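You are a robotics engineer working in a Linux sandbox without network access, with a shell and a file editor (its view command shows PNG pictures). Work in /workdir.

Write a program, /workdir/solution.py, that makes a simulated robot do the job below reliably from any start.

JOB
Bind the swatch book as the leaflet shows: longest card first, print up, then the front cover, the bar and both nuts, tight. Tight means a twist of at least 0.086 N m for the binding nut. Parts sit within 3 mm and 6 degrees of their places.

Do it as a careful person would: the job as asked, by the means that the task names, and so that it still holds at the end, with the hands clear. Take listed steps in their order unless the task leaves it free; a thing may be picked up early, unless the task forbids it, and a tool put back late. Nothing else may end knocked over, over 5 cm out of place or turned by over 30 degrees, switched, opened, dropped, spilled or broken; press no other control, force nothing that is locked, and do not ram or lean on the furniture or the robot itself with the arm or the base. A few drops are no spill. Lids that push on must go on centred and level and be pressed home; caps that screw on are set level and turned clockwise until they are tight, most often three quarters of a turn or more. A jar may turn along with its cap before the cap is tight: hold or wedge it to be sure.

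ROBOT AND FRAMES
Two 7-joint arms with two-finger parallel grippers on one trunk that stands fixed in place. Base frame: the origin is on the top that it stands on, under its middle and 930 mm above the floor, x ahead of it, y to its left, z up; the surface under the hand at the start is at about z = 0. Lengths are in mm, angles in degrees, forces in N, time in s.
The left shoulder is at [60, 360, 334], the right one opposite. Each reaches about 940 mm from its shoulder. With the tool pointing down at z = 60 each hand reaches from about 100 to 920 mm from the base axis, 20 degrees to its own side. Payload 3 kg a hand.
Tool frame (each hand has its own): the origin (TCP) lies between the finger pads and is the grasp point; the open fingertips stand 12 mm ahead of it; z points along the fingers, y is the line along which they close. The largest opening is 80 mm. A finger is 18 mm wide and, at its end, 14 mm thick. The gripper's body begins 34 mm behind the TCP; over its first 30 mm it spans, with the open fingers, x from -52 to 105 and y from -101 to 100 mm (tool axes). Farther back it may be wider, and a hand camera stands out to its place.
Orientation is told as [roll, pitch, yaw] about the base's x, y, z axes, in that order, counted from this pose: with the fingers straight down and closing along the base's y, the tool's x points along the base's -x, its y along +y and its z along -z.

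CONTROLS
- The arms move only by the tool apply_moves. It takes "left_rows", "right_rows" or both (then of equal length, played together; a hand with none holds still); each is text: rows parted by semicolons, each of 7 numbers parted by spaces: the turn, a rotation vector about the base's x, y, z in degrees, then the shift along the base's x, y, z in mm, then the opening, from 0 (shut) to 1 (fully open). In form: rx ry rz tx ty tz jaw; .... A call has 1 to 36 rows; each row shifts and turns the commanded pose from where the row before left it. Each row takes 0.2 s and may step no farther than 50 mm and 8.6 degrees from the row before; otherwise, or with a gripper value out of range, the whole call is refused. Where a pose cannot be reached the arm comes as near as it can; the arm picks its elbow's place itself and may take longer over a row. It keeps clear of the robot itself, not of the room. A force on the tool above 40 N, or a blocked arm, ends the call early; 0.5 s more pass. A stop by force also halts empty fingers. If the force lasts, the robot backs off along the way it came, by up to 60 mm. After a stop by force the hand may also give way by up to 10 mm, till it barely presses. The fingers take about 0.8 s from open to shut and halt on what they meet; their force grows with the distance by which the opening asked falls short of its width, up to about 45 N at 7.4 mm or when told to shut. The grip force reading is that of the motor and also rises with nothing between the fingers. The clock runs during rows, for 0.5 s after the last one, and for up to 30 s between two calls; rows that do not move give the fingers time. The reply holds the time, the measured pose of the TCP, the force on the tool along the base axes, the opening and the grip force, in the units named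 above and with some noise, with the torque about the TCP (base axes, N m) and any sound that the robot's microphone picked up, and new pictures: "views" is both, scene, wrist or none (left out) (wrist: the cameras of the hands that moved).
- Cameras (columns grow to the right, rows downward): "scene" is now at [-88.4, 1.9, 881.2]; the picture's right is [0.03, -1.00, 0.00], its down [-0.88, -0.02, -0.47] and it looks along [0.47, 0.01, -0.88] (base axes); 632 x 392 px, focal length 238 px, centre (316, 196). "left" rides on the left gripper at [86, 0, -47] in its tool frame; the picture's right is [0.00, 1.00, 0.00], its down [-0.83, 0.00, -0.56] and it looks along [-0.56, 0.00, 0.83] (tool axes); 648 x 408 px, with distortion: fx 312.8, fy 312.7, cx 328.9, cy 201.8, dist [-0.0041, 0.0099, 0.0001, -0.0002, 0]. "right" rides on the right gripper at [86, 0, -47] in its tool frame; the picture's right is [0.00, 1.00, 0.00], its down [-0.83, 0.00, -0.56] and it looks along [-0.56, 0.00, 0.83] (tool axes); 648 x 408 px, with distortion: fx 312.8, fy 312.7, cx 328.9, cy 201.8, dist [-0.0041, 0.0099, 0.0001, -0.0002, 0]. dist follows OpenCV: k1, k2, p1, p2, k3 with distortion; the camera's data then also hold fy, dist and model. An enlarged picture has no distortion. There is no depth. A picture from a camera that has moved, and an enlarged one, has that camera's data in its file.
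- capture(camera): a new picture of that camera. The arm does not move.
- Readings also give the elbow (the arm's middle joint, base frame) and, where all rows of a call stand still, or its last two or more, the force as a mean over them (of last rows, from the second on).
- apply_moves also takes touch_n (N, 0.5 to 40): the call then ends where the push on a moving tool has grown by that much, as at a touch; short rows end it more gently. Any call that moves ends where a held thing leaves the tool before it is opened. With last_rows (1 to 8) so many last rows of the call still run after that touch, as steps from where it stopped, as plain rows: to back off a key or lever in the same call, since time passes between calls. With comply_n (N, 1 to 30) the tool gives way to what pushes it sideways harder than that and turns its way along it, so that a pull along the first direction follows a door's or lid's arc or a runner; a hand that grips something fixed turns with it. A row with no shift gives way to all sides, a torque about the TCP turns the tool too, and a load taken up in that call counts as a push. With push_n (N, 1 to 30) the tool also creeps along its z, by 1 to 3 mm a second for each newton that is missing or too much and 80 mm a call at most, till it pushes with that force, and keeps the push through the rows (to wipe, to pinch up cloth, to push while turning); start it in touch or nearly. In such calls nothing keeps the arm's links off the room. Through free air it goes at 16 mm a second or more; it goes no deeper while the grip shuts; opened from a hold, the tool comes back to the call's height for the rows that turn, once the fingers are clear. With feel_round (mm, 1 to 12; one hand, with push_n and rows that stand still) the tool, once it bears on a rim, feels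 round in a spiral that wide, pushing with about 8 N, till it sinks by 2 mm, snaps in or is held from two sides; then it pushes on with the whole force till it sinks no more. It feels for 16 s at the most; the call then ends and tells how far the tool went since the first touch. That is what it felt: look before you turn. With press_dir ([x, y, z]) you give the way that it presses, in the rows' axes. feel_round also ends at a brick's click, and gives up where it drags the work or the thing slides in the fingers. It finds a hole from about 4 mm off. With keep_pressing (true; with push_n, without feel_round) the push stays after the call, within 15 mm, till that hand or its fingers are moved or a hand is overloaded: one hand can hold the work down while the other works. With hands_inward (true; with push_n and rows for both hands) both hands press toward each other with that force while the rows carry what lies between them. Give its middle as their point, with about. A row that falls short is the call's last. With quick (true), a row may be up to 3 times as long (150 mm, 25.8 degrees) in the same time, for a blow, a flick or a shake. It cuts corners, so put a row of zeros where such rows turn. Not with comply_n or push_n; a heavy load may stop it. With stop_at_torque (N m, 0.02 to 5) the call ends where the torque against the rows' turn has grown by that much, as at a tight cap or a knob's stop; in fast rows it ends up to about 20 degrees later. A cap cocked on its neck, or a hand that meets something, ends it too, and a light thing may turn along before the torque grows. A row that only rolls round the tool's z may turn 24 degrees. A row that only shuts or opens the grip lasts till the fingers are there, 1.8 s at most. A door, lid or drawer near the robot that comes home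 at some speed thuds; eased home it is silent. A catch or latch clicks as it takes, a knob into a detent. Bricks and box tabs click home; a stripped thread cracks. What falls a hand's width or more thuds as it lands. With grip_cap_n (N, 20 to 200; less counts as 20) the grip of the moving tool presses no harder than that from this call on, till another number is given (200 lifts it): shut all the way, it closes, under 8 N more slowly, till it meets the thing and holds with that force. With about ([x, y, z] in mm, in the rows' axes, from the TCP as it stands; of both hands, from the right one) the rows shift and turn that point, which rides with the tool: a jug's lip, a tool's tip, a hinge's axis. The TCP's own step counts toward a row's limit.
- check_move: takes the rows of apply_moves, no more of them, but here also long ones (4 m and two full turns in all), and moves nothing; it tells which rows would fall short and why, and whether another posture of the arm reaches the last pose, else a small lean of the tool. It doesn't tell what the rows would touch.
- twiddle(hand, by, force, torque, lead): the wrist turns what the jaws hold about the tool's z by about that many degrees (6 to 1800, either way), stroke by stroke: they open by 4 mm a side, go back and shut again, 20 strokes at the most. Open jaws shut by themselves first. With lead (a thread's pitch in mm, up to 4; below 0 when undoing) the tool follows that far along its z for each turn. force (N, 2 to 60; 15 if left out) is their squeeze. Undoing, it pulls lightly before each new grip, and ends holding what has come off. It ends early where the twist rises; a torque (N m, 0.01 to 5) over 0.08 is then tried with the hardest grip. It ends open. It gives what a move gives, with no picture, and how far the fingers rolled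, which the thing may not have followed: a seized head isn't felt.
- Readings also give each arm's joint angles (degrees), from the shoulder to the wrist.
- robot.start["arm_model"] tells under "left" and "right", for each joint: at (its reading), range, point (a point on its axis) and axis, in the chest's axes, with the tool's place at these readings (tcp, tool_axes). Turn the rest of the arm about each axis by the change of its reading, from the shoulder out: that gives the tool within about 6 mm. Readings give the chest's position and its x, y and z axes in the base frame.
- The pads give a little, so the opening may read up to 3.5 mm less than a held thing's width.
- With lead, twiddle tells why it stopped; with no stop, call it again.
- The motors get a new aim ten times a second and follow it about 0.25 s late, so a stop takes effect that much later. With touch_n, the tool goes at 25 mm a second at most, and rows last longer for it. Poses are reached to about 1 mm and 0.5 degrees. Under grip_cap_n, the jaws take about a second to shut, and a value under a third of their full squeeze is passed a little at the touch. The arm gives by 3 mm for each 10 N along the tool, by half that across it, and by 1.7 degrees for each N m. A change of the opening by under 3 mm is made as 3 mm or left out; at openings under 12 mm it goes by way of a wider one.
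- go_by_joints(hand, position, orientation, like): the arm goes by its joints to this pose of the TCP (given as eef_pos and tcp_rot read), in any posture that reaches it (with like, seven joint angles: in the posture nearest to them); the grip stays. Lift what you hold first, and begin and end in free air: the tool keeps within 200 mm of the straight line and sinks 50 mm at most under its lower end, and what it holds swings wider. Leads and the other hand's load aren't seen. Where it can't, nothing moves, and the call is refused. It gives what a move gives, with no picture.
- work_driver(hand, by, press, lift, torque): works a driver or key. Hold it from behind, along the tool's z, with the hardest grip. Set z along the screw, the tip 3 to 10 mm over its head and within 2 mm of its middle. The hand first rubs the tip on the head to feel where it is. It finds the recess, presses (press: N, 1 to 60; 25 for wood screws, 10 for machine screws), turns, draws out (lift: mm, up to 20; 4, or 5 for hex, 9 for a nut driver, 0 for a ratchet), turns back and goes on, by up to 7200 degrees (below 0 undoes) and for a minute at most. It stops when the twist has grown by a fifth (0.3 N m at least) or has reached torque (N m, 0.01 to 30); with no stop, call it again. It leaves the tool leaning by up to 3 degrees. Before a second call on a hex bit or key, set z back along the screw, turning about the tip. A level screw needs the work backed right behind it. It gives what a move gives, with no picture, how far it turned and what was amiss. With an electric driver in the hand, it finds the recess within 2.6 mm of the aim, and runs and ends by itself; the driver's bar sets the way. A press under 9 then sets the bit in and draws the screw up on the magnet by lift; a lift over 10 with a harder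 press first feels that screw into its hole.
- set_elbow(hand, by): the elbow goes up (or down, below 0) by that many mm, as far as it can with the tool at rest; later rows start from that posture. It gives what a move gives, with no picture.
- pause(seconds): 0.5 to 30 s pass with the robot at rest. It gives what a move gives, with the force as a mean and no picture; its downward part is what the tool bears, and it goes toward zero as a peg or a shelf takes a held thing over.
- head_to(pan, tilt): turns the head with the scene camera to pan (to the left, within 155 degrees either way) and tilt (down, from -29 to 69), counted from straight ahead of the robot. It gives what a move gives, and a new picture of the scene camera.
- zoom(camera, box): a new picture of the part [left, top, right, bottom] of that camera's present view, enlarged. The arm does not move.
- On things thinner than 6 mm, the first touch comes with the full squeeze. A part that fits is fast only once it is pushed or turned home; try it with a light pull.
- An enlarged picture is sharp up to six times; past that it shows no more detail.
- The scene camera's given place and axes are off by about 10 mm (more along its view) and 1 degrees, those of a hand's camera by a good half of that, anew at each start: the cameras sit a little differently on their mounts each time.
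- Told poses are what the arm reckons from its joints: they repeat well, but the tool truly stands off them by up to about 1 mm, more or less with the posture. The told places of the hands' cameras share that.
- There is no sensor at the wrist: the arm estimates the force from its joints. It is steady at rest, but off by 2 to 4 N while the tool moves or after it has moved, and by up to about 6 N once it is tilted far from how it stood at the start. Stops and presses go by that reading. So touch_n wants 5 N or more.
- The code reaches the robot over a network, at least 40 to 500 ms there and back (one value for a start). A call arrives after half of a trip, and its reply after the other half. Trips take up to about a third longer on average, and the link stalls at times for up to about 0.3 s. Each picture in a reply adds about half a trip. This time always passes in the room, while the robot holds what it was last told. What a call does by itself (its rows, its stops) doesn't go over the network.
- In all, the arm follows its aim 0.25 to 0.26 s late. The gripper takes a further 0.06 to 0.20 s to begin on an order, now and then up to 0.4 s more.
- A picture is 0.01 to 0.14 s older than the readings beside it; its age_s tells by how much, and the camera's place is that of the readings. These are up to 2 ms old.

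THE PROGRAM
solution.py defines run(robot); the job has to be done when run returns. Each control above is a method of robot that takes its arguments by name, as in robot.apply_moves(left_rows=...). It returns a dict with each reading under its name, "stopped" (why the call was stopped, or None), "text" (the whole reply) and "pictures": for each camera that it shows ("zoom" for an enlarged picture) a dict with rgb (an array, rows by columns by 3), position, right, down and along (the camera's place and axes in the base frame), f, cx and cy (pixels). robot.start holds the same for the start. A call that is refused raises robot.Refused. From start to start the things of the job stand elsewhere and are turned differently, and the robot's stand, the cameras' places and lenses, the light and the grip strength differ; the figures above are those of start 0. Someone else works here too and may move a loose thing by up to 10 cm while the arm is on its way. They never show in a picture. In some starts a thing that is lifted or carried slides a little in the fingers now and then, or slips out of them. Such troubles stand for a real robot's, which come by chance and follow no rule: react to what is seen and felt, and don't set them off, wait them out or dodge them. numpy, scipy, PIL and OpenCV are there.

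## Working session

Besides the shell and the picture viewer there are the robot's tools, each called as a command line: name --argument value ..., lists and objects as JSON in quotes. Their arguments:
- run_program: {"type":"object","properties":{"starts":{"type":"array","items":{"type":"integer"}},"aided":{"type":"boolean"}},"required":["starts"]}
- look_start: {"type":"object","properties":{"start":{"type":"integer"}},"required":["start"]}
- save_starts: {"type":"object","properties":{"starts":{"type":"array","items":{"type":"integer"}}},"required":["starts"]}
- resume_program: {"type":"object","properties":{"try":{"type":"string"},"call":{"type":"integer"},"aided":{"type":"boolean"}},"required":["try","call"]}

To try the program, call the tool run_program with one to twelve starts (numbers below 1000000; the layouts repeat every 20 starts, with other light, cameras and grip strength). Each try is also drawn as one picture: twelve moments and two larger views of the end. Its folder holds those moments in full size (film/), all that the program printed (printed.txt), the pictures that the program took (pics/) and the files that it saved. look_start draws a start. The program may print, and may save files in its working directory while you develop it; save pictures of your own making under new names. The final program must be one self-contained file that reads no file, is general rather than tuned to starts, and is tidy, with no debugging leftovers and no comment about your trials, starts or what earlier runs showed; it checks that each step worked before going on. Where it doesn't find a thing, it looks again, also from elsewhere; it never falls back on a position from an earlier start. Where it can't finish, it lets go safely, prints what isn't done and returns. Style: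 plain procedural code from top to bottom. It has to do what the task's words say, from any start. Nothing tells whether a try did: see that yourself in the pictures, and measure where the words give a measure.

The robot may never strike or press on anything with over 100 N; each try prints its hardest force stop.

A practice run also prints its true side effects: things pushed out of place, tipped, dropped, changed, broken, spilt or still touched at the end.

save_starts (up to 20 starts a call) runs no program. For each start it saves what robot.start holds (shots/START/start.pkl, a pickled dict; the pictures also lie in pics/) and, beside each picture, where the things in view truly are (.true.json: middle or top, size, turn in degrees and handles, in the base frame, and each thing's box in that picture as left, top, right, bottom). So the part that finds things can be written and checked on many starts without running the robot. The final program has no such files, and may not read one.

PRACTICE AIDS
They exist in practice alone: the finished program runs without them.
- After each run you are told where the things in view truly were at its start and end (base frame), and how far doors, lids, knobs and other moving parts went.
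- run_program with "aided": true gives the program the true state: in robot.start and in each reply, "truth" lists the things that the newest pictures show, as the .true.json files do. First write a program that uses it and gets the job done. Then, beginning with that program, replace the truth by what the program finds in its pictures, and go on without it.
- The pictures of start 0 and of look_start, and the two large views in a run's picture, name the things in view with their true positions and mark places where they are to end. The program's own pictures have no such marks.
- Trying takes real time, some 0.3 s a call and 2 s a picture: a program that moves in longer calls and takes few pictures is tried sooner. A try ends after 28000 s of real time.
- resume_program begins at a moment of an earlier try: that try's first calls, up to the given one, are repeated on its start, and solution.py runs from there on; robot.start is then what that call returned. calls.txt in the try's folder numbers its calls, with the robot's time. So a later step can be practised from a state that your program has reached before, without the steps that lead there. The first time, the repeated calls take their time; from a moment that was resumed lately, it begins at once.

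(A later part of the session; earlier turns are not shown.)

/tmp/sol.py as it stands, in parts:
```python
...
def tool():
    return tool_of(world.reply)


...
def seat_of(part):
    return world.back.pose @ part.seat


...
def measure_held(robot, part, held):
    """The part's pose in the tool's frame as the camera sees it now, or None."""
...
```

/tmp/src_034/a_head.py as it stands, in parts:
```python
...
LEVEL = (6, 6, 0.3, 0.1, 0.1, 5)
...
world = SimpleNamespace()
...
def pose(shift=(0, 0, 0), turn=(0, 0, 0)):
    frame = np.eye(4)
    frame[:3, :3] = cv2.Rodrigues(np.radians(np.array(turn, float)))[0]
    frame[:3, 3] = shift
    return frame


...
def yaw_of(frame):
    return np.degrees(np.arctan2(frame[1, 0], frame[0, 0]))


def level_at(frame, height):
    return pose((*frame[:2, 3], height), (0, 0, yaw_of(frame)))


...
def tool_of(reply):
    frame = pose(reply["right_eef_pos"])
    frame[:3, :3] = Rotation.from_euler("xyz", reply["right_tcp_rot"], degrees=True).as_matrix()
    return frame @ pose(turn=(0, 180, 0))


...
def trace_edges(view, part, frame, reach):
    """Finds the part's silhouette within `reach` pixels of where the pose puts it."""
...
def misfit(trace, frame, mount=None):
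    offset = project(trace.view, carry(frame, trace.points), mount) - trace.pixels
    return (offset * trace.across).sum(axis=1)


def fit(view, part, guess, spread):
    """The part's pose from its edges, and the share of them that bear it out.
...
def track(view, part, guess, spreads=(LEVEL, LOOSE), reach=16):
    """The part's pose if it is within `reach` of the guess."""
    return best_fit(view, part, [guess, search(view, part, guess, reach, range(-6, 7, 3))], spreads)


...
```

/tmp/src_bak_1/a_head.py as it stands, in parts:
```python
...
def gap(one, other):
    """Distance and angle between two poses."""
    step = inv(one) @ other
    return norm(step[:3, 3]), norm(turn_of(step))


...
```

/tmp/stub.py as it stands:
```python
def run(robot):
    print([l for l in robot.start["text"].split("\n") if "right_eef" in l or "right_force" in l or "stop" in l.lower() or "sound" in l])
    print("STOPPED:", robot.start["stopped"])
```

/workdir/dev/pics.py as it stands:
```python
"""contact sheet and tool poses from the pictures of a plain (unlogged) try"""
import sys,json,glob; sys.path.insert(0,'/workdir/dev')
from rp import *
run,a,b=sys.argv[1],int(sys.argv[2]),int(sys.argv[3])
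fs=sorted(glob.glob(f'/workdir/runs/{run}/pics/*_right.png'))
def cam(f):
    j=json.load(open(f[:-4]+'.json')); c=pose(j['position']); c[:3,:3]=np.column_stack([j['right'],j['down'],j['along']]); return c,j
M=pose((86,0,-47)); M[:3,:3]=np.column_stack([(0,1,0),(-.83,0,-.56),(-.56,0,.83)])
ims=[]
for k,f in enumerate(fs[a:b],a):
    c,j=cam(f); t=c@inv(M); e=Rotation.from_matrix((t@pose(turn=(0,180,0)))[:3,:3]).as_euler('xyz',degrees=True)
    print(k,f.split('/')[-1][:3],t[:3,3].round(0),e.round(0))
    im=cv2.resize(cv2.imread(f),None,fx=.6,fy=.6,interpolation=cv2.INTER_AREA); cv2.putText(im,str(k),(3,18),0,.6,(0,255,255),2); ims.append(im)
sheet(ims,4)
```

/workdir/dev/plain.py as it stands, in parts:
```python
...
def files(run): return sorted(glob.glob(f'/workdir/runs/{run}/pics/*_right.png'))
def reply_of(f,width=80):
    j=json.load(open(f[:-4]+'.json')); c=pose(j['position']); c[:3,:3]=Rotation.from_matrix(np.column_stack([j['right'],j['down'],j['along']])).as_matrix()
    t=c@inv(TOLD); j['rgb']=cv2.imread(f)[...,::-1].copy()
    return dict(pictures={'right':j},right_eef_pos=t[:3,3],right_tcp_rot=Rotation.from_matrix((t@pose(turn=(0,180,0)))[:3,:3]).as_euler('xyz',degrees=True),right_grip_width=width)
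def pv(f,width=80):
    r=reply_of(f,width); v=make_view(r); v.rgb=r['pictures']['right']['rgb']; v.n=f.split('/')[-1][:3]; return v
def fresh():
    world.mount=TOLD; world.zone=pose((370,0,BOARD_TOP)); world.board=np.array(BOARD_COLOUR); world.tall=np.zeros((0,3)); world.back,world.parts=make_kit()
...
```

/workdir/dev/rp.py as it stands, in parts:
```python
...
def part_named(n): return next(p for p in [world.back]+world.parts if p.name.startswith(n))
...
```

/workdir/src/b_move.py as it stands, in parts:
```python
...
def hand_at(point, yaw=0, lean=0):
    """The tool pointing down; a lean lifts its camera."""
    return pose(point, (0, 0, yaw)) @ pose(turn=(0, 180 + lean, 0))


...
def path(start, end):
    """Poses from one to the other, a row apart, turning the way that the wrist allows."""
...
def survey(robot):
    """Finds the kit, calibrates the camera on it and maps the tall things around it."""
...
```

resume_program --try "034_start147" --call 59

```text
start 147: the program ran to its end; ended at 117 s after 0 calls; force stops 0; side effects: none; picture: runs/037_start147/film.png
truly, at the start (base frame, mm): back cover middle [325.0, 5.0, 34.0], turned -90.0 degrees; red sample card middle [435.0, -107.0, 21.0], turned -90.0 degrees; blue sample card middle [310.0, 195.0, 21.0], turned -90.0 degrees; green sample card middle [305.0, -185.0, 21.0], turned -90.0 degrees; white sample card middle [450.0, 117.0, 21.0], turned -90.0 degrees; purple sample card middle [295.0, 117.0, 21.0], turned -90.0 degrees; orange sample card middle [460.0, -185.0, 21.0], turned -90.0 degrees; yellow sample card middle [465.0, 195.0, 21.0], turned -90.0 degrees; front cover middle [280.0, -107.0, 21.0], turned -90.0 degrees; binding bar middle [458.0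, 24.0, 15.0], turned 159.0 degrees; binding nut middle [505.0, 33.0, 17.0], turned -90.0 degrees; binding nut middle [514.0, -14.0, 17.0], turned 77.0 degrees; printed sheet middle [555.0, 509.0, 113.0], its own corners [[750.0, 316.0, 113.0], [658.0, 764.0, 113.0], [359.0, 702.0, 113.0], [452.0, 255.0, 113.0]], 100% lying open; printed sheet middle [555.0, 513.0, 114.0], its own corners [[749.0, 318.0, 114.0], [660.0, 766.0, 114.0], [361.0, 707.0, 114.0], [450.0, 259.0, 114.0]], 100% lying open; printed sheet middle [555.0, 516.0, 115.0], its own corners [[750.0, 322.0, 115.0], [659.0, 770.0, 114.0], [360.0, 710.0, 114.0], [451.0, 262.0, 114.0]], 100% lying open; printed sheet bundle middle [555.0, 509.0, 102.0], turned 102.0 degrees
truly, at the end (base frame, mm): back cover middle [325.0, 5.0, 34.0], turned -90.0 degrees; red sample card middle [330.0, 6.0, 17.0], turned -90.0 degrees; blue sample card middle [335.0, 6.0, 20.0], turned -90.0 degrees; green sample card middle [305.0, -185.0, 21.0], turned -90.0 degrees; white sample card middle [450.0, 117.0, 21.0], turned -90.0 degrees; purple sample card middle [295.0, 117.0, 21.0], turned -90.0 degrees; orange sample card middle [460.0, -185.0, 21.0], turned -90.0 degrees; yellow sample card middle [465.0, 195.0, 21.0], turned -90.0 degrees; front cover middle [280.0, -107.0, 21.0], turned -90.0 degrees; binding bar middle [458.0, 24.0, 15.0], turned 159.0 degrees; binding nut middle [505.0, 33.0, 17.0], turned -90.0 degrees; binding nut middle [514.0, -14.0, 17.0], turned 77.0 degrees; beige work board middle [375.0, 5.0, 10.0], turned -90.0 degrees; printed sheet middle [555.0, 539.0, 118.0], its own corners [[750.0, 345.0, 118.0], [659.0, 793.0, 118.0], [360.0, 732.0, 118.0], [451.0, 285.0, 118.0]], 100% lying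 open; printed sheet middle [555.0, 536.0, 118.0], its own corners [[748.0, 341.0, 118.0], [661.0, 789.0, 118.0], [361.0, 731.0, 118.0], [449.0, 282.0, 118.0]], 100% lying open; printed sheet middle [555.0, 532.0, 117.0], its own corners [[750.0, 338.0, 117.0], [659.0, 786.0, 117.0], [360.0, 726.0, 117.0], [451.0, 278.0, 117.0]], 100% lying open
['right_eef_pos: [382.7, 5.7, 93.8]', 'right_force: [-0.1, 0.8, -0.8]']
STOPPED: None
```

```bash
cd /workdir; cp src/final_034.py solution.py; md5sum solution.py
```

```text
b9c596210fc043bbb7ae569e68aa5f42  solution.py
```

```bash
cd /workdir; cp /tmp/stub.py solution.py
```

```text
(no output)
```

resume_program --try "034_start147" --call 71

```text
start 147: the program ran to its end; ended at 143 s after 0 calls; force stops 1, the hardest at 40 N; side effects: swatch silk is still touched; picture: runs/038_start147/film.png
truly, at the start (base frame, mm): back cover middle [325.0, 5.0, 34.0], turned -90.0 degrees; red sample card middle [435.0, -107.0, 21.0], turned -90.0 degrees; blue sample card middle [310.0, 195.0, 21.0], turned -90.0 degrees; green sample card middle [305.0, -185.0, 21.0], turned -90.0 degrees; white sample card middle [450.0, 117.0, 21.0], turned -90.0 degrees; purple sample card middle [295.0, 117.0, 21.0], turned -90.0 degrees; orange sample card middle [460.0, -185.0, 21.0], turned -90.0 degrees; yellow sample card middle [465.0, 195.0, 21.0], turned -90.0 degrees; front cover middle [280.0, -107.0, 21.0], turned -90.0 degrees; binding bar middle [458.0, 24.0, 15.0], turned 159.0 degrees; binding nut middle [505.0, 33.0, 17.0], turned -90.0 degrees; binding nut middle [514.0, -14.0, 17.0], turned 77.0 degrees; printed sheet middle [555.0, 509.0, 113.0], its own corners [[750.0, 316.0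, 113.0], [658.0, 764.0, 113.0], [359.0, 702.0, 113.0], [452.0, 255.0, 113.0]], 100% lying open; printed sheet middle [555.0, 513.0, 114.0], its own corners [[749.0, 318.0, 114.0], [660.0, 766.0, 114.0], [361.0, 707.0, 114.0], [450.0, 259.0, 114.0]], 100% lying open; printed sheet middle [555.0, 516.0, 115.0], its own corners [[750.0, 322.0, 115.0], [659.0, 770.0, 114.0], [360.0, 710.0, 114.0], [451.0, 262.0, 114.0]], 100% lying open; printed sheet bundle middle [555.0, 509.0, 102.0], turned 102.0 degrees
truly, at the end (base frame, mm): back cover middle [325.0, 5.0, 34.0], turned -90.0 degrees; red sample card middle [330.0, 5.0, 17.0], turned -90.0 degrees; blue sample card middle [335.0, 6.0, 20.0], turned -90.0 degrees; green sample card middle [340.0, 6.0, 30.0], turned -90.0 degrees; white sample card middle [450.0, 117.0, 21.0], turned -90.0 degrees; purple sample card middle [295.0, 117.0, 21.0], turned -90.0 degrees; orange sample card middle [460.0, -185.0, 21.0], turned -90.0 degrees; yellow sample card middle [465.0, 195.0, 21.0], turned -90.0 degrees; front cover middle [280.0, -107.0, 21.0], turned -90.0 degrees; beige work board middle [375.0, 5.0, 10.0], turned -90.0 degrees; printed sheet middle [555.0, 539.0, 118.0], its own corners [[750.0, 345.0, 118.0], [659.0, 793.0, 118.0], [360.0, 732.0, 118.0], [451.0, 285.0, 118.0]], 100% lying open; printed sheet middle [555.0, 536.0, 118.0], its own corners [[748.0, 341.0, 118.0], [661.0, 789.0, 118.0], [361.0, 731.0, 118.0], [449.0, 282.0, 118.0]], 100% lying open; printed sheet middle [555.0, 532.0, 117.0], its own corners [[750.0, 338.0, 117.0], [659.0, 786.0, 117.0], [360.0, 726.0, 117.0], [451.0, 278.0, 117.0]], 100% lying open; printed sheet middle [555.0, 529.0, 117.0], its own corners [[749.0, 334.0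, 117.0], [660.0, 783.0, 117.0], [361.0, 724.0, 117.0], [450.0, 275.0, 117.0]], 100% lying open; printed sheet middle [555.0, 526.0, 116.0], its own corners [[751.0, 333.0, 116.0], [658.0, 780.0, 116.0], [359.0, 719.0, 116.0], [452.0, 271.0, 116.0]], 100% lying open; printed sheet middle [555.0, 522.0, 116.0], its own corners [[749.0, 328.0, 116.0], [660.0, 776.0, 116.0], [361.0, 717.0, 116.0], [450.0, 269.0, 116.0]], 100% lying open
['right_eef_pos: [382.4, 5.5, 36.7]', 'right_force: [-0.3, 0.7, -0.6]', 'stops so far: 1, the hardest at 40 N']
STOPPED: None
```

resume_program --try "034_start147" --call 65

```text
start 147: the program ran to its end; ended at 134 s after 0 calls; force stops 1, the hardest at 40 N; side effects: swatch silk is still touched; picture: runs/039_start147/film.png
truly, at the start (base frame, mm): back cover middle [325.0, 5.0, 34.0], turned -90.0 degrees; red sample card middle [435.0, -107.0, 21.0], turned -90.0 degrees; blue sample card middle [310.0, 195.0, 21.0], turned -90.0 degrees; green sample card middle [305.0, -185.0, 21.0], turned -90.0 degrees; white sample card middle [450.0, 117.0, 21.0], turned -90.0 degrees; purple sample card middle [295.0, 117.0, 21.0], turned -90.0 degrees; orange sample card middle [460.0, -185.0, 21.0], turned -90.0 degrees; yellow sample card middle [465.0, 195.0, 21.0], turned -90.0 degrees; front cover middle [280.0, -107.0, 21.0], turned -90.0 degrees; binding bar middle [458.0, 24.0, 15.0], turned 159.0 degrees; binding nut middle [505.0, 33.0, 17.0], turned -90.0 degrees; binding nut middle [514.0, -14.0, 17.0], turned 77.0 degrees; printed sheet middle [555.0, 509.0, 113.0], its own corners [[750.0, 316.0, 113.0], [658.0, 764.0, 113.0], [359.0, 702.0, 113.0], [452.0, 255.0, 113.0]], 100%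 lying open; printed sheet middle [555.0, 513.0, 114.0], its own corners [[749.0, 318.0, 114.0], [660.0, 766.0, 114.0], [361.0, 707.0, 114.0], [450.0, 259.0, 114.0]], 100% lying open; printed sheet middle [555.0, 516.0, 115.0], its own corners [[750.0, 322.0, 115.0], [659.0, 770.0, 114.0], [360.0, 710.0, 114.0], [451.0, 262.0, 114.0]], 100% lying open; printed sheet bundle middle [555.0, 509.0, 102.0], turned 102.0 degrees
truly, at the end (base frame, mm): back cover middle [325.0, 5.0, 34.0], turned -90.0 degrees; red sample card middle [330.0, 6.0, 17.0], turned -90.0 degrees; blue sample card middle [335.0, 6.0, 20.0], turned -90.0 degrees; green sample card middle [305.0, -185.0, 69.0], turned -90.0 degrees; white sample card middle [450.0, 117.0, 21.0], turned -90.0 degrees; purple sample card middle [295.0, 117.0, 21.0], turned -90.0 degrees; orange sample card middle [460.0, -185.0, 21.0], turned -90.0 degrees; yellow sample card middle [465.0, 195.0, 21.0], turned -90.0 degrees; front cover middle [280.0, -107.0, 21.0], turned -90.0 degrees; binding bar middle [458.0, 24.0, 15.0], turned 159.0 degrees; binding nut middle [514.0, -14.0, 17.0], turned 77.0 degrees; rubber stamp middle [280.0, -290.0, 39.0], turned -90.0 degrees; outsize tag pack middle [390.0, -300.0, 18.0], turned 174.0 degrees; beige work board middle [375.0, 5.0, 10.0], turned -90.0 degrees; gram scale middle [360.0, -450.0, 9.0], turned -90.0 degrees; printed sheet middle [555.0, 539.0, 118.0], its own corners [[750.0, 345.0, 118.0], [659.0, 793.0, 118.0], [360.0, 732.0, 118.0], [451.0, 285.0, 118.0]], 100% lying open
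['right_eef_pos: [347.2, -184.8, 74.5]', 'right_force: [-0.6, 1.1, -2.6]', 'stops so far: 1, the hardest at 40 N']
STOPPED: None
```

```bash
cd /workdir; cp src/final_034.py solution.py; md5sum solution.py; export OMP_NUM_THREADS=1; python3 dev/pics.py 034_start147 26 32; cp /tmp/m.png /tmp/m147g.png
```

```text
b9c596210fc043bbb7ae569e68aa5f42  solution.py
26 079 [ 347. -185.   91.] [ 0. 19.  1.]
27 082 [ 346. -184.   26.] [-0. 20. -0.]
28 087 [382.   6.  76.] [-0. 20. -0.]
29 089 [382.   5.  58.] [-0. 20. -0.]
30 091 [382.   6.  37.] [-0. 20. -0.]
31 095 [382.   6.  97.] [-0. -0.  0.]
```

View /tmp/m147g.png

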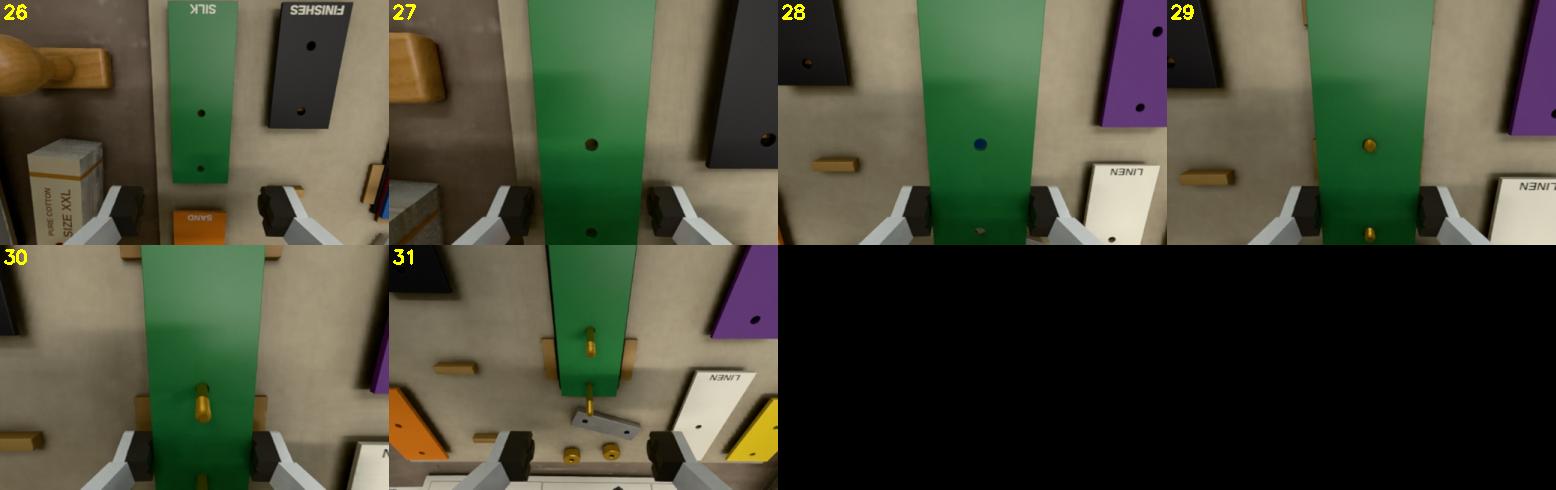

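```bash
cd /workdir; cp /tmp/stub.py solution.py
```

```text
(no output)
```

resume_program --try "034_start147" --call 62

```text
start 147: the program ran to its end; ended at 129 s after 0 calls; force stops 1, the hardest at 40 N; side effects: none; picture: runs/040_start147/film.png
truly, at the start (base frame, mm): back cover middle [325.0, 5.0, 34.0], turned -90.0 degrees; red sample card middle [435.0, -107.0, 21.0], turned -90.0 degrees; blue sample card middle [310.0, 195.0, 21.0], turned -90.0 degrees; green sample card middle [305.0, -185.0, 21.0], turned -90.0 degrees; white sample card middle [450.0, 117.0, 21.0], turned -90.0 degrees; purple sample card middle [295.0, 117.0, 21.0], turned -90.0 degrees; orange sample card middle [460.0, -185.0, 21.0], turned -90.0 degrees; yellow sample card middle [465.0, 195.0, 21.0], turned -90.0 degrees; front cover middle [280.0, -107.0, 21.0], turned -90.0 degrees; binding bar middle [458.0, 24.0, 15.0], turned 159.0 degrees; binding nut middle [505.0, 33.0, 17.0], turned -90.0 degrees; binding nut middle [514.0, -14.0, 17.0], turned 77.0 degrees; printed sheet middle [555.0, 509.0, 113.0], its own corners [[750.0, 316.0, 113.0], [658.0, 764.0, 113.0], [359.0, 702.0, 113.0], [452.0, 255.0, 113.0]], 100% lying open; printed sheet middle [555.0, 513.0, 114.0], its own corners [[749.0, 318.0, 114.0], [660.0, 766.0, 114.0], [361.0, 707.0, 114.0], [450.0, 259.0, 114.0]], 100% lying open; printed sheet middle [555.0, 516.0, 115.0], its own corners [[750.0, 322.0, 115.0], [659.0, 770.0, 114.0], [360.0, 710.0, 114.0], [451.0, 262.0, 114.0]], 100% lying open; printed sheet bundle middle [555.0, 509.0, 102.0], turned 102.0 degrees
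truly, at the end (base frame, mm): back cover middle [325.0, 5.0, 34.0], turned -90.0 degrees; red sample card middle [330.0, 6.0, 17.0], turned -90.0 degrees; blue sample card middle [335.0, 6.0, 20.0], turned -90.0 degrees; green sample card middle [305.0, -185.0, 21.0], turned -90.0 degrees; white sample card middle [450.0, 117.0, 21.0], turned -90.0 degrees; purple sample card middle [295.0, 117.0, 21.0], turned -90.0 degrees; yellow sample card middle [465.0, 195.0, 21.0], turned -90.0 degrees; front cover middle [280.0, -107.0, 21.0], turned -90.0 degrees; binding bar middle [458.0, 24.0, 15.0], turned 159.0 degrees; binding nut middle [514.0, -14.0, 17.0], turned 77.0 degrees; outsize tag pack middle [390.0, -300.0, 18.0], turned 174.0 degrees; rubber stamp middle [280.0, -290.0, 39.0], turned -90.0 degrees; beige work board middle [375.0, 5.0, 10.0], turned -90.0 degrees; gram scale middle [360.0, -450.0, 9.0], turned -90.0 degrees; printed sheet middle [555.0, 539.0, 118.0], its own corners [[750.0, 345.0, 118.0], [659.0, 793.0, 118.0], [360.0, 732.0, 118.0], [451.0, 285.0, 118.0]], 100% lying open; printed sheet middle [555.0, 536.0, 118.0], its own corners [[748.0, 341.0, 118.0], [661.0, 789.0, 118.0], [361.0, 731.0, 118.0], [449.0, 282.0, 118.0]], 100% lying open
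['right_eef_pos: [347.1, -184.7, 25.7]', 'right_force: [-0.5, -0.1, -0.4]', 'stops so far: 1, the hardest at 40 N', 'stopped in row 2 (right hand): the force on the tool passed its limit at 40 N (the readings are from after the stop); the commanded pose is now the measured one']
STOPPED: stopped in row 2 (right hand): the force on the tool passed its limit at 40 N (the readings are from after the stop); the commanded pose is now the measured one
```

resume_program --try "034_start147" --call 60

```text
start 147: the program ran to its end; ended at 121 s after 0 calls; force stops 0; side effects: none; picture: runs/041_start147/film.png
truly, at the start (base frame, mm): back cover middle [325.0, 5.0, 34.0], turned -90.0 degrees; red sample card middle [435.0, -107.0, 21.0], turned -90.0 degrees; blue sample card middle [310.0, 195.0, 21.0], turned -90.0 degrees; green sample card middle [305.0, -185.0, 21.0], turned -90.0 degrees; white sample card middle [450.0, 117.0, 21.0], turned -90.0 degrees; purple sample card middle [295.0, 117.0, 21.0], turned -90.0 degrees; orange sample card middle [460.0, -185.0, 21.0], turned -90.0 degrees; yellow sample card middle [465.0, 195.0, 21.0], turned -90.0 degrees; front cover middle [280.0, -107.0, 21.0], turned -90.0 degrees; binding bar middle [458.0, 24.0, 15.0], turned 159.0 degrees; binding nut middle [505.0, 33.0, 17.0], turned -90.0 degrees; binding nut middle [514.0, -14.0, 17.0], turned 77.0 degrees; printed sheet middle [555.0, 509.0, 113.0], its own corners [[750.0, 316.0, 113.0], [658.0, 764.0, 113.0], [359.0, 702.0, 113.0], [452.0, 255.0, 113.0]], 100% lying open; printed sheet middle [555.0, 513.0, 114.0], its own corners [[749.0, 318.0, 114.0], [660.0, 766.0, 114.0], [361.0, 707.0, 114.0], [450.0, 259.0, 114.0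]], 100% lying open; printed sheet middle [555.0, 516.0, 115.0], its own corners [[750.0, 322.0, 115.0], [659.0, 770.0, 114.0], [360.0, 710.0, 114.0], [451.0, 262.0, 114.0]], 100% lying open; printed sheet bundle middle [555.0, 509.0, 102.0], turned 102.0 degrees
truly, at the end (base frame, mm): back cover middle [325.0, 5.0, 34.0], turned -90.0 degrees; red sample card middle [330.0, 6.0, 17.0], turned -90.0 degrees; blue sample card middle [335.0, 6.0, 20.0], turned -90.0 degrees; green sample card middle [305.0, -185.0, 21.0], turned -90.0 degrees; white sample card middle [450.0, 117.0, 21.0], turned -90.0 degrees; purple sample card middle [295.0, 117.0, 21.0], turned -90.0 degrees; orange sample card middle [460.0, -185.0, 21.0], turned -90.0 degrees; yellow sample card middle [465.0, 195.0, 21.0], turned -90.0 degrees; front cover middle [280.0, -107.0, 21.0], turned -90.0 degrees; binding bar middle [458.0, 24.0, 15.0], turned 159.0 degrees; binding nut middle [514.0, -14.0, 17.0], turned 77.0 degrees; rubber stamp middle [280.0, -290.0, 39.0], turned -90.0 degrees; outsize tag pack middle [390.0, -300.0, 18.0], turned 174.0 degrees; beige work board middle [375.0, 5.0, 10.0], turned -90.0 degrees; gram scale middle [360.0, -450.0, 9.0], turned -90.0 degrees; printed sheet middle [555.0, 539.0, 118.0], its own corners [[750.0, 345.0, 118.0], [659.0, 793.0, 118.0], [360.0, 732.0, 118.0], [451.0, 285.0, 118.0]], 100% lying open
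['right_eef_pos: [347.7, -185.5, 90.6]', 'right_force: [-0.4, 1.1, 0.2]']
STOPPED: None
```

```bash
cd /workdir; cp src/final_034.py solution.py; md5sum solution.py
```

```text
b9c596210fc043bbb7ae569e68aa5f42  solution.py
```

```bash
cd /workdir; cat dev/plain.py dev/rp.py dev/t_bar3.py; ls runs | tr '\n' ' '; nproc; free -g
```

```text
"""views of any try, from its pics folder"""
import sys,json,glob; sys.path.insert(0,'/workdir/dev')
from rp import *
_d=pickle.load(open('/workdir/runs/026_start132/log.pkl','rb')); TOLD=told_mount(_d['start'])
def files(run): return sorted(glob.glob(f'/workdir/runs/{run}/pics/*_right.png'))
def reply_of(f,width=80):
    j=json.load(open(f[:-4]+'.json')); c=pose(j['position']); c[:3,:3]=Rotation.from_matrix(np.column_stack([j['right'],j['down'],j['along']])).as_matrix()
    t=c@inv(TOLD); j['rgb']=cv2.imread(f)[...,::-1].copy()
    return dict(pictures={'right':j},right_eef_pos=t[:3,3],right_tcp_rot=Rotation.from_matrix((t@pose(turn=(0,180,0)))[:3,:3]).as_euler('xyz',degrees=True),right_grip_width=width)
def pv(f,width=80):
    r=reply_of(f,width); v=make_view(r); v.rgb=r['pictures']['right']['rgb']; v.n=f.split('/')[-1][:3]; return v
def fresh():
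    world.mount=TOLD; world.zone=pose((370,0,BOARD_TOP)); world.board=np.array(BOARD_COLOUR); world.tall=np.zeros((0,3)); world.back,world.parts=make_kit()
def views_of(run,ks):
    """the k-th pictures (1 = first lookout) of a try, from its folder or else from its log"""
    fs=files(run)
    if fs: return [pv(fs[k]) for k in ks]
    d=pickle.load(open(f'/workdir/runs/{run}/log.pkl','rb'))
    ns=[0]+[n for n,l in enumerate(d['log'],1) if 'right' in (l[2].get('pictures') or {})]
    return [vw(d,ns[k]) for k in ks]
"""offline helpers on logged tries"""
import sys,pickle,time,os,re
os.system("cd /workdir; cat src/a_head.py src/b_move.py > /tmp/sol.py"); sys.path.insert(0,"/tmp")
from sol import *
import sol
np.set_printoptions(precision=2,suppress=True,linewidth=200)
def load(run):
    d=pickle.load(open(f'/workdir/runs/{run}/log.pkl','rb'))
    w=d['world']; world.mount=w['mount']; world.zone=w['zone']; world.tall=w['tall']
    world.back,world.parts=make_kit(); world.back.pose=w['back'].pose
    world.board=np.array(BOARD_COLOUR); [vw(d,n) for n in (3,9)]
    return d
def rep(d,n):
    r=dict(d['log'][n-1][2]); pic=dict(r['pictures']['right']); pic['rgb']=cv2.imdecode(pic['rgb'],1); r['pictures']={'right':pic}; return r
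def vw(d,n):
    r=rep(d,n); v=make_view(r); v.rgb=r['pictures']['right']['rgb']; v.truth=r.get('truth',[]); v.n=n; return v
def part_named(n): return next(p for p in [world.back]+world.parts if p.name.startswith(n))
def true_pose(v,p,near=None):
    n=p.name.replace(' card',' sample card')
    ts=[t for t in v.truth if t['name']==n or (p.kind in('nut','bar') and p.kind in t['name'])]
    if not ts: return None
    t=ts[0] if near is None else min(ts,key=lambda t:norm(np.array(t['centre'][:2])-near[:2]))
    return pose(np.array(t['centre'])+(0,0,p.thick/2),(0,0,0 if p.kind=='nut' else t['yaw']+90))@inv(middle_of(p))
PAL=np.uint8([(170,160,140),(60,55,50),(110,90,80),(200,150,90),(150,110,0),(130,140,170),(0,0,0),(255,0,0),(0,60,255),(0,200,0),(255,255,255),(160,0,220),(255,130,0),(255,255,0)])
def overlay(v,p=None,frame=None,k=1.5,reach=3,labels=False):
    rgb=PAL[v.labels]*v.clear[...,None] if labels else v.rgb
    im=cv2.resize(np.ascontiguousarray(rgb[...,::-1]),None,fx=k,fy=k,interpolation=cv2.INTER_CUBIC)
    if frame is not None:
        t=trace_edges(v,p,frame,reach)
        for q in project(v,carry(frame,t.points)): cv2.circle(im,tuple(np.round((q+.5)*k-.5).astype(int)),1,(255,255,0),-1)
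        for q in t.pixels: cv2.circle(im,tuple(np.round((q+.5)*k-.5).astype(int)),1,(0,0,255),-1)
    cv2.putText(im,f'#{v.n}',(3,18),0,.6,(0,255,255),2)
    return im
def sheet(ims,cols,out='/tmp/m.png'):
    while len(ims)%cols: ims.append(0*ims[0])
    cv2.imwrite(out,np.vstack([np.hstack(ims[i:i+cols]) for i in range(0,len(ims),cols)]))
def gap(one, other):
    step = inv(one) @ other
    return norm(step[:3, 3]), norm(turn_of(step))
"""all logged bar pictures: how the lower near edge agrees with the fitted pose"""
import sys; sys.path.insert(0,'/workdir/dev')
from plain import *
cases=[]
def E(s,r):
    fr=pose(np.array(s.split(),float)); fr[:3,:3]=Rotation.from_euler('xyz',np.array(r.split(),float),degrees=True).as_matrix(); return fr
for run in sorted(os.listdir('/workdir/runs')):
    if run[:3] not in ('018','019','020','021','022','023','026') or not os.path.exists(f'/workdir/runs/{run}/log.pkl'): continue
    d=load(run); n=None; inbar=False
    for l in open(f'/workdir/runs/{run}/trace.txt'):
        m=re.match(r'#(\d+) ',l)
        if m and 'wrist' in l: n=int(m[1])
        if 'place ====' in l: inbar='front cover' in l
        m=re.match(r'\s+track bar \[(.*?)\] \[(.*?)\]',l)
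        if m: cases.append((run,n,'track',E(m[1],m[2]),rep(d,n),world.mount,world.zone,world.board))
        m=re.match(r'\s+measure_held \[(.*?)\] \[(.*?)\]',l)
        if m and inbar:
            r=rep(d,n); cases.append((run,n,'held',tool_of(r)@inv(E(m[1],m[2])@pose(turn=(0,180,0))),r,world.mount,world.zone,world.board))
pickle.dump(cases,open('/tmp/bar_cases.pkl','wb')); print(len(cases))
003_start0 004_start0 005_start0 006_start0 007_start0 008_start0 009_start0 010_start0 011_start0 011_start15 011_start18 011_start5 011_start7 011_start9 012_start21 012_start22 012_start23 012_start24 012_start27 012_start29 012_start31 012_start32 012_start34 012_start35 012_start36 012_start38 013_start40 014_start40 015_start41 015_start42 015_start43 015_start44 016_start45 016_start46 016_start47 016_start48 016_start49 016_start50 016_start51 016_start52 017_start52 018_start18 018_start45 018_start48 018_start52 019_start56 019_start61 019_start71 019_start72 019_start75 019_start78 020_start62 020_start63 020_start64 020_start76 020_start91 020_start92 021_start65 021_start66 021_start67 021_start95 022_start103 022_start108 022_start109 022_start111 022_start113 022_start118 023_start103 023_start120 023_start121 023_start122 023_start124 023_start125 023_start126 023_start127 023_start129 023_start130 024_start121 024_start130 025_start129 025_start132 025_start136 026_start132 026_start133 026_start136 027_start151 027_start152 027_start153 027_start154 027_start155 027_start156 027_start157 027_start158 027_start159 027_start160 028_start152 029_start152 030_start152 031_start152 032_start152 033_start152 033_start155 034_start141 034_start142 034_start143 034_start144 034_start145 034_start146 034_start147 034_start148 034_start149 034_start150 034_start172 034_start175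 035_start147 036_start147 037_start147 038_start147 039_start147 040_start147 041_start147 2
               total        used        free      shared  buff/cache   available
Mem:               3           0           3           0           0           3
Swap:              0           0           0
```

```bash
cd /workdir; cat src/a_head.py src/b_move.py | md5sum; cat > dev/t_bar4.py <<'EOF'
"""bar pictures at the grasp in plain tries: how well each group of edges agrees"""
import sys; sys.path.insert(0,'/workdir/dev')
from plain import *
def do_survey(run):
    fs=files(run); fresh(); it=iter(fs[1:])
    sol.look_from=lambda robot,station: pv(next(it))
    keep=sol.tall_things; sol.tall_things=lambda v: np.zeros((1,3))
    ok=sol.survey(None); sol.tall_things=keep
    return fs,ok
def shares(v,p,fr):
    t=trace_edges(v,p,fr,3); h=t.groups[abs(misfit(t,fr))<0.9]
    return [f'{(h==g).sum()}/{(t.sought==g).sum()}' for g in range(3)]
cases=[]
for run in sys.argv[1:]:
    fs,ok=do_survey(run); bar=part_named('bar')
    tools=[tool_of(reply_of(f)) for f in fs]
    first=next(k for k,t in enumerate(tools) if k>50 and abs(abs(yaw_of(t@pose(turn=(0,180,0))))-90)<8 and 78<t[2,3]<88 and abs(t[1,3]-world.back.pose[1,3])<5)
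    k=first-1; ks=[]
    while True:
        if tools[k][2,3]<30 and abs(tools[k][1,3]-world.back.pose[1,3])<95 and tools[k][0,3]>world.back.pose[0,3]+30: ks.append(k)
        if 108<tools[k][2,3]<116: break
        k-=1
    for k in ks[::-1]:
        hv=pv(fs[k-1]); g=tools[k]@inv(hand_at((0,0,5.5),90)); g=level_at(g,19)
        fr=track(hv,bar,g)
        if fr is None: print(run,k,'no hover fit'); continue
        v=pv(fs[k]); o=track(v,bar,fr); f2,s=fit(v,bar,fr,LEVEL)
        print(run,k,tools[k][:3,3].round(0),'ok' if o is not None else 'NONE',round(s,2),shares(v,bar,f2),np.round(gap(fr,f2),1),flush=True)
        cases.append((run,k,fs[k],fr,world.mount.copy(),world.zone.copy(),world.board.copy()))
pickle.dump(cases,open('/tmp/bar_grasps.pkl','wb'))
EOF
export OMP_NUM_THREADS=1; time python3 dev/t_bar4.py $(ls runs | grep -E '^034|^027' | grep -v start152)
```

```text
b9c596210fc043bbb7ae569e68aa5f42  -
027_start151 75 [452. -95.  25.] ok 0.86 ['24/24', '5/5', '46/48'] [0.4 0.1]
027_start153 67 [449.   4.  25.] ok 0.89 ['24/24', '9/9', '48/48'] [0.7 0.1]
027_start154 72 [451.   5.  25.] ok 0.85 ['21/24', '6/6', '48/48'] [0.4 0.1]
027_start155 72 [ 449. -109.   25.] ok 0.83 ['0/0', '6/6', '47/48'] [0.5 0.1]
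027_start156 67 [449. -45.  25.] ok 0.85 ['21/24', '6/6', '48/48'] [0.4 0.1]
027_start157 67 [451. -47.  25.] ok 0.86 ['21/24', '8/8', '48/48'] [0.4 0. ]
027_start158 72 [452. 105.  25.] ok 0.75 ['13/24', '6/6', '48/48'] [0.4 0.1]
027_start158 76 [446. 104.  25.] ok 0.86 ['22/24', '6/6', '48/48'] [0.2 0.1]
027_start159 68 [452.   3.  25.] ok 0.89 ['24/24', '10/10', '48/48'] [0.6 0.1]
027_start160 67 [451.   5.  26.] ok 0.85 ['21/24', '5/5', '48/48'] [0.1 0. ]
034_start141 68 [450. -45.  25.] ok 0.83 ['19/24', '5/5', '48/48'] [0.4 0.1]
034_start141 72 [453. -44.  25.] ok 0.8 ['16/24', '6/6', '48/48'] [0.4 0.1]
034_start142 67 [452.   5.  25.] ok 0.86 ['21/24', '6/6', '48/48'] [0.3 0.1]
034_start143 77 [449.   4.  25.] NONE 0 ['0/0', '4/4', '31/48'] [0.4 0.1]
034_start143 79 [449.   4.  25.] NONE 0 ['0/0', '3/3', '32/48'] [0.2 0.3]
034_start143 81 [449.   4.  25.] ok 0.61 ['0/0', '4/4', '34/48'] [0.5 0.3]
034_start144 67 [452.  55.  26.] ok 0.83 ['19/24', '5/5', '48/48'] [0.5 0. ]
034_start145 71 [450. -47.  25.] ok 0.76 ['13/24', '5/5', '48/48'] [0.5 0.1]
034_start146 67 [452.   5.  25.] ok 0.84 ['20/24', '7/7', '48/48'] [0.5 0.1]
034_start147 67 [458.  24.  25.] ok 0.88 ['24/24', '4/4', '48/48'] [0.5 0.1]
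034_start148 67 [451.   4.  25.] ok 0.85 ['20/24', '9/9', '48/48'] [0.6 0.1]
034_start149 67 [402.  55.  25.] ok 0.88 ['23/24', '6/6', '48/48'] [0.2 0.1]
034_start150 67 [450.   4.  25.] ok 0.88 ['23/24', '6/6', '48/48'] [0.5 0.1]
034_start172 67 [451. -97.  25.] ok 0.84 ['20/24', '8/8', '48/48'] [0.5 0. ]
034_start175 71 [ 447. -108.   25.] ok 0.89 ['24/24', '6/6', '48/48'] [0.6 0.3]
real	2m10.171s
user	2m5.289s
sys	0m2.016s
```

```bash
cd /workdir; cat > /tmp/probe.py <<'EOF'
import numpy as np
def run(robot):
    r = robot.start
    def go(x, y, z, **k):
        nonlocal r
        d = np.array([x, y, z]) - r["right_eef_pos"]
        n = int(np.linalg.norm(d) / 30) + 1
        row = "0 0 0 %.3f %.3f %.3f 0.75" % tuple(d / n)
        r = robot.apply_moves(right_rows=";".join([row] * n + ["0 0 0 0 0 0 0.75"] * 3), **k)
        print((x, y, z), r["right_eef_pos"], r["right_tcp_rot"], r["right_force"], r["right_wrist_torque"], r["stopped"])
    for x in (347.1, 365):
        go(x, -184.7, 40)
        for z in (29, 27.5, 26.5, 26, 25.5, 25, 24.5, 24, 23):
            go(x, -184.7, z)
            if r["stopped"] or r["right_force"][2] > 6:
                break
        go(x, -184.7, 40)
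EOF
cp /tmp/probe.py solution.py
```

```text
(no output)
```

resume_program --try "034_start147" --call 60

```text
start 147: the program ran to its end; ended at 153 s after 19 calls; force stops 0; side effects: none; picture: runs/042_start147/film.png
truly, at the start (base frame, mm): back cover middle [325.0, 5.0, 34.0], turned -90.0 degrees; red sample card middle [435.0, -107.0, 21.0], turned -90.0 degrees; blue sample card middle [310.0, 195.0, 21.0], turned -90.0 degrees; green sample card middle [305.0, -185.0, 21.0], turned -90.0 degrees; white sample card middle [450.0, 117.0, 21.0], turned -90.0 degrees; purple sample card middle [295.0, 117.0, 21.0], turned -90.0 degrees; orange sample card middle [460.0, -185.0, 21.0], turned -90.0 degrees; yellow sample card middle [465.0, 195.0, 21.0], turned -90.0 degrees; front cover middle [280.0, -107.0, 21.0], turned -90.0 degrees; binding bar middle [458.0, 24.0, 15.0], turned 159.0 degrees; binding nut middle [505.0, 33.0, 17.0], turned -90.0 degrees; binding nut middle [514.0, -14.0, 17.0], turned 77.0 degrees; printed sheet middle [555.0, 509.0, 113.0], its own corners [[750.0, 316.0, 113.0], [658.0, 764.0, 113.0], [359.0, 702.0, 113.0], [452.0, 255.0, 113.0]], 100% lying open; printed sheet middle [555.0, 513.0, 114.0], its own corners [[749.0, 318.0, 114.0], [660.0, 766.0, 114.0], [361.0, 707.0, 114.0], [450.0, 259.0, 114.0]], 100% lying open; printed sheet middle [555.0, 516.0, 115.0], its own corners [[750.0, 322.0, 115.0], [659.0, 770.0, 114.0], [360.0, 710.0, 114.0], [451.0, 262.0, 114.0]], 100% lying open; printed sheet bundle middle [555.0, 509.0, 102.0], turned 102.0 degrees
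truly, at the end (base frame, mm): back cover middle [325.0, 5.0, 34.0], turned -90.0 degrees; red sample card middle [330.0, 6.0, 17.0], turned -90.0 degrees; blue sample card middle [335.0, 6.0, 20.0], turned -90.0 degrees; green sample card middle [305.0, -185.0, 21.0], turned -90.0 degrees; white sample card middle [450.0, 117.0, 21.0], turned -90.0 degrees; purple sample card middle [295.0, 117.0, 21.0], turned -90.0 degrees; yellow sample card middle [465.0, 195.0, 21.0], turned -90.0 degrees; front cover middle [280.0, -107.0, 21.0], turned -90.0 degrees; binding bar middle [458.0, 24.0, 15.0], turned 159.0 degrees; binding nut middle [514.0, -14.0, 17.0], turned 77.0 degrees; outsize tag pack middle [390.0, -300.0, 18.0], turned 174.0 degrees; rubber stamp middle [280.0, -290.0, 39.0], turned -90.0 degrees; beige work board middle [375.0, 5.0, 10.0], turned -90.0 degrees; sponge middle [510.0, -310.0, 16.0]; gram scale middle [360.0, -450.0, 9.0], turned -90.0 degrees; printed sheet middle [555.0, 539.0, 118.0], its own corners [[750.0, 345.0, 118.0], [659.0, 793.0, 118.0], [360.0, 732.0, 118.0], [451.0, 285.0, 118.0]], 100% lying open
(347.1, -184.7, 40) [347.0, -184.5, 39.4] [0.3, 19.7, 0.6] [0.0, 0.5, 1.2] [-0.02, 0.08, -0.05] None
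(347.1, -184.7, 29) [347.3, -184.2, 29.2] [0.3, 19.7, 0.6] [-0.4, 1.1, 0.3] [-0.18, 0.01, 0.0] None
(347.1, -184.7, 27.5) [347.1, -185.3, 27.7] [0.3, 19.7, 0.5] [-0.2, 1.1, 0.5] [-0.17, -0.01, 0.08] None
(347.1, -184.7, 26.5) [346.9, -184.1, 26.3] [0.3, 19.7, 0.5] [0.2, 0.7, 0.1] [-0.07, 0.02, 0.07] None
(347.1, -184.7, 26) [347.0, -185.2, 26.4] [0.3, 19.7, 0.5] [0.6, 0.6, -0.6] [-0.13, 0.15, -0.02] None
(347.1, -184.7, 25.5) [347.0, -184.3, 25.8] [0.2, 19.7, 0.5] [0.3, -0.5, 1.6] [-0.13, 0.17, -0.04] None
(347.1, -184.7, 25) [347.0, -184.3, 25.7] [0.1, 19.7, 0.4] [-0.4, -0.4, 3.6] [-0.2, 0.15, -0.07] None
(347.1, -184.7, 24.5) [347.1, -184.6, 25.7] [0.0, 19.6, 0.4] [-1.3, 1.4, 6.9] [-0.22, 0.13, -0.07] None
(347.1, -184.7, 40) [346.9, -185.7, 37.6] [0.3, 19.7, 0.6] [-0.8, -0.1, -1.4] [-0.19, -0.06, 0.0] None
(365, -184.7, 40) [365.0, -184.4, 40.0] [0.3, 19.7, 0.6] [-0.5, 0.7, 0.1] [-0.12, 0.05, 0.04] None
(365, -184.7, 29) [365.1, -185.0, 28.2] [0.3, 19.7, 0.6] [-0.8, 0.7, 0.7] [-0.15, -0.02, -0.03] None
(365, -184.7, 27.5) [365.2, -184.5, 28.2] [0.3, 19.7, 0.5] [0.0, 0.0, 0.5] [-0.06, 0.09, -0.01] None
(365, -184.7, 26.5) [365.3, -184.1, 26.8] [0.3, 19.7, 0.5] [-0.7, 0.5, 0.5] [-0.11, 0.04, 0.03] None
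(365, -184.7, 26) [365.2, -185.3, 25.8] [0.3, 19.7, 0.6] [-0.3, 2.2, 0.3] [-0.27, 0.05, 0.02] None
(365, -184.7, 25.5) [364.5, -184.4, 25.7] [0.3, 19.7, 0.5] [-0.7, 0.9, -1.1] [-0.24, 0.06, 0.1] None
(365, -184.7, 25) [365.4, -184.7, 25.6] [0.0, 19.7, 0.4] [-1.1, 1.0, 2.8] [-0.29, 0.12, 0.13] None
(365, -184.7, 24.5) [365.4, -184.7, 25.6] [0.0, 19.6, 0.4] [0.6, 0.4, 5.1] [-0.33, 0.13, 0.11] None
(365, -184.7, 24) [365.4, -184.7, 25.5] [0.0, 19.6, 0.4] [-0.5, 0.0, 8.6] [-0.35, 0.12, 0.11] None
(365, -184.7, 40) [363.6, -184.8, 35.9] [0.2, 19.7, 0.4] [0.6, 0.0, -1.6] [-0.08, 0.07, -0.08] None
```

```bash
cd /workdir; cp src/final_034.py solution.py; md5sum solution.py
```

```text
b9c596210fc043bbb7ae569e68aa5f42  solution.py
```

```bash
cd /workdir; cat > dev/t_pivot.py <<'EOF'
import sys; sys.path.insert(0,'/workdir/dev')
from plain import *
def do_survey(run):
    fs=files(run); fresh(); it=iter(fs[1:])
    sol.look_from=lambda robot,station: pv(next(it))
    sol.tall_things=lambda v: np.zeros((1,3))
    sol.survey(None); return fs
fs=do_survey('034_start143')
E=lambda m:(m[:3,3].round(1),Rotation.from_matrix(m[:3,:3]).as_euler('xyz',degrees=True).round(1))
print('book',E(world.back.pose))
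for name,a,b in (('red',14,20),('blue',21,34),('orange',53,59)):
    p=part_named(name); fr=track(pv(fs[a],60),p,p.pose); v=pv(fs[a+1],60); fr=track(v,p,fr); held=inv(v.tool)@fr
    for k in range(a+2,b):
        v=pv(fs[k],47); world.reply={'right_grip_width':47}; sol.look=lambda r:v
        s=sol.measure_held(None,p,held)
        print(name,k,v.tool[:3,3].round(1),None if s is None else (E(v.tool@s), 'expected z',(v.tool@held)[2,3].round(1)))
        if s is not None and v.tool[2,3]>70: held=s
    print('seated',E(track(pv(fs[b],60),p,seat_of(p))))
EOF
export OMP_NUM_THREADS=1; python3 dev/t_pivot.py
```

```text
book (array([370.3,   5.3,  15. ]), array([0. , 0. , 0.1]))
red 16 [381.6   4.8  75.4] ((array([371.2,   5.7,  69.5]), array([-0. , -3.6,  0.1])), 'expected z', np.float64(70.7))
red 17 [381.1   4.6  76.8] ((array([370.3,   5.4,  71.6]), array([-0.2,  0.3,  0.1])), 'expected z', np.float64(71.6))
red 18 [381.1   4.8  58.8] ((array([370.3,   5.7,  53.9]), array([0.3, 0. , 0.1])), 'expected z', np.float64(53.6))
red 19 [380.7   4.9  28.3] ((array([369.7,   5.8,  23.5]), array([-0.1,  0.3,  0.1])), 'expected z', np.float64(23.2))
seated (array([369.8,   5.6,  17.6]), array([ 0. , -0.1,  0.1]))
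blue 23 [380.5   4.7  75.9] ((array([370.2,   5.7,  71.8]), array([-0. ,  0.1, -0.3])), 'expected z', np.float64(71.7))
blue 24 [380.7   5.   57.9] ((array([370.5,   6. ,  53.8]), array([-0.1,  0.1, -0.3])), 'expected z', np.float64(53.7))
blue 25 [380.9   4.1  31.2] ((array([370.6,   5. ,  28.3]), array([-1. ,  5.6,  0.3])), 'expected z', np.float64(27.1))
blue 26 [381.2   5.1  74.6] ((array([371. ,   6. ,  71.6]), array([-0.8,  5.1,  0.4])), 'expected z', np.float64(70.4))
blue 27 [380.2   4.5  75. ] ((array([370.3,   5.5,  71.2]), array([ 0.1,  0.4, -0. ])), 'expected z', np.float64(71.2))
blue 28 [379.8   4.5  57.8] ((array([370. ,   5.5,  54. ]), array([ 0.1,  0. , -0. ])), 'expected z', np.float64(53.8))
blue 29 [380.    3.5  32.3] ((array([370.3,   4.4,  30. ]), array([-0.2,  5.2,  0.6])), 'expected z', np.float64(28.4))
blue 30 [380.8   3.8  74.8] ((array([371.2,   4.7,  72.4]), array([-0.1,  5.3,  0.7])), 'expected z', np.float64(70.9))
blue 31 [379.7   4.8  73.5] ((array([370.3,   5.8,  70.3]), array([-0.2,  0.3, -0.3])), 'expected z', np.float64(70.3))
blue 32 [380.1   4.3  57.6] ((array([370.9,   5.3,  55.2]), array([-0.3,  3.3, -0.1])), 'expected z', np.float64(54.3))
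blue 33 [379.4   3.4  31.3] ((array([370. ,   4.3,  28.7]), array([-0.8,  0.8,  0.1])), 'expected z', np.float64(28.0))
seated (array([369.6,   4.4,  20.5]), array([ 0. , -0.1,  0.2]))
orange 55 [380.5   2.5  74.4] ((array([369.3,   3.3,  70.5]), array([-0.9, -2. ,  0.1])), 'expected z', np.float64(70.7))
orange 56 [381.5   5.2  75.4] ((array([370.3,   6. ,  71.8]), array([-0.1, -0.2,  0. ])), 'expected z', np.float64(71.8))
orange 57 [381.5   3.5  56.3] ((array([370.2,   4.3,  52.8]), array([-0.2,  0.3,  0.1])), 'expected z', np.float64(52.8))
orange 58 [381.5   3.4  44.4] ((array([370.2,   4.3,  40.8]), array([ 0.3, -0.2,  0.1])), 'expected z', np.float64(40.8))
seated (array([370.1,   4.4,  32.3]), array([ 0. , -0.1,  0.2]))
```

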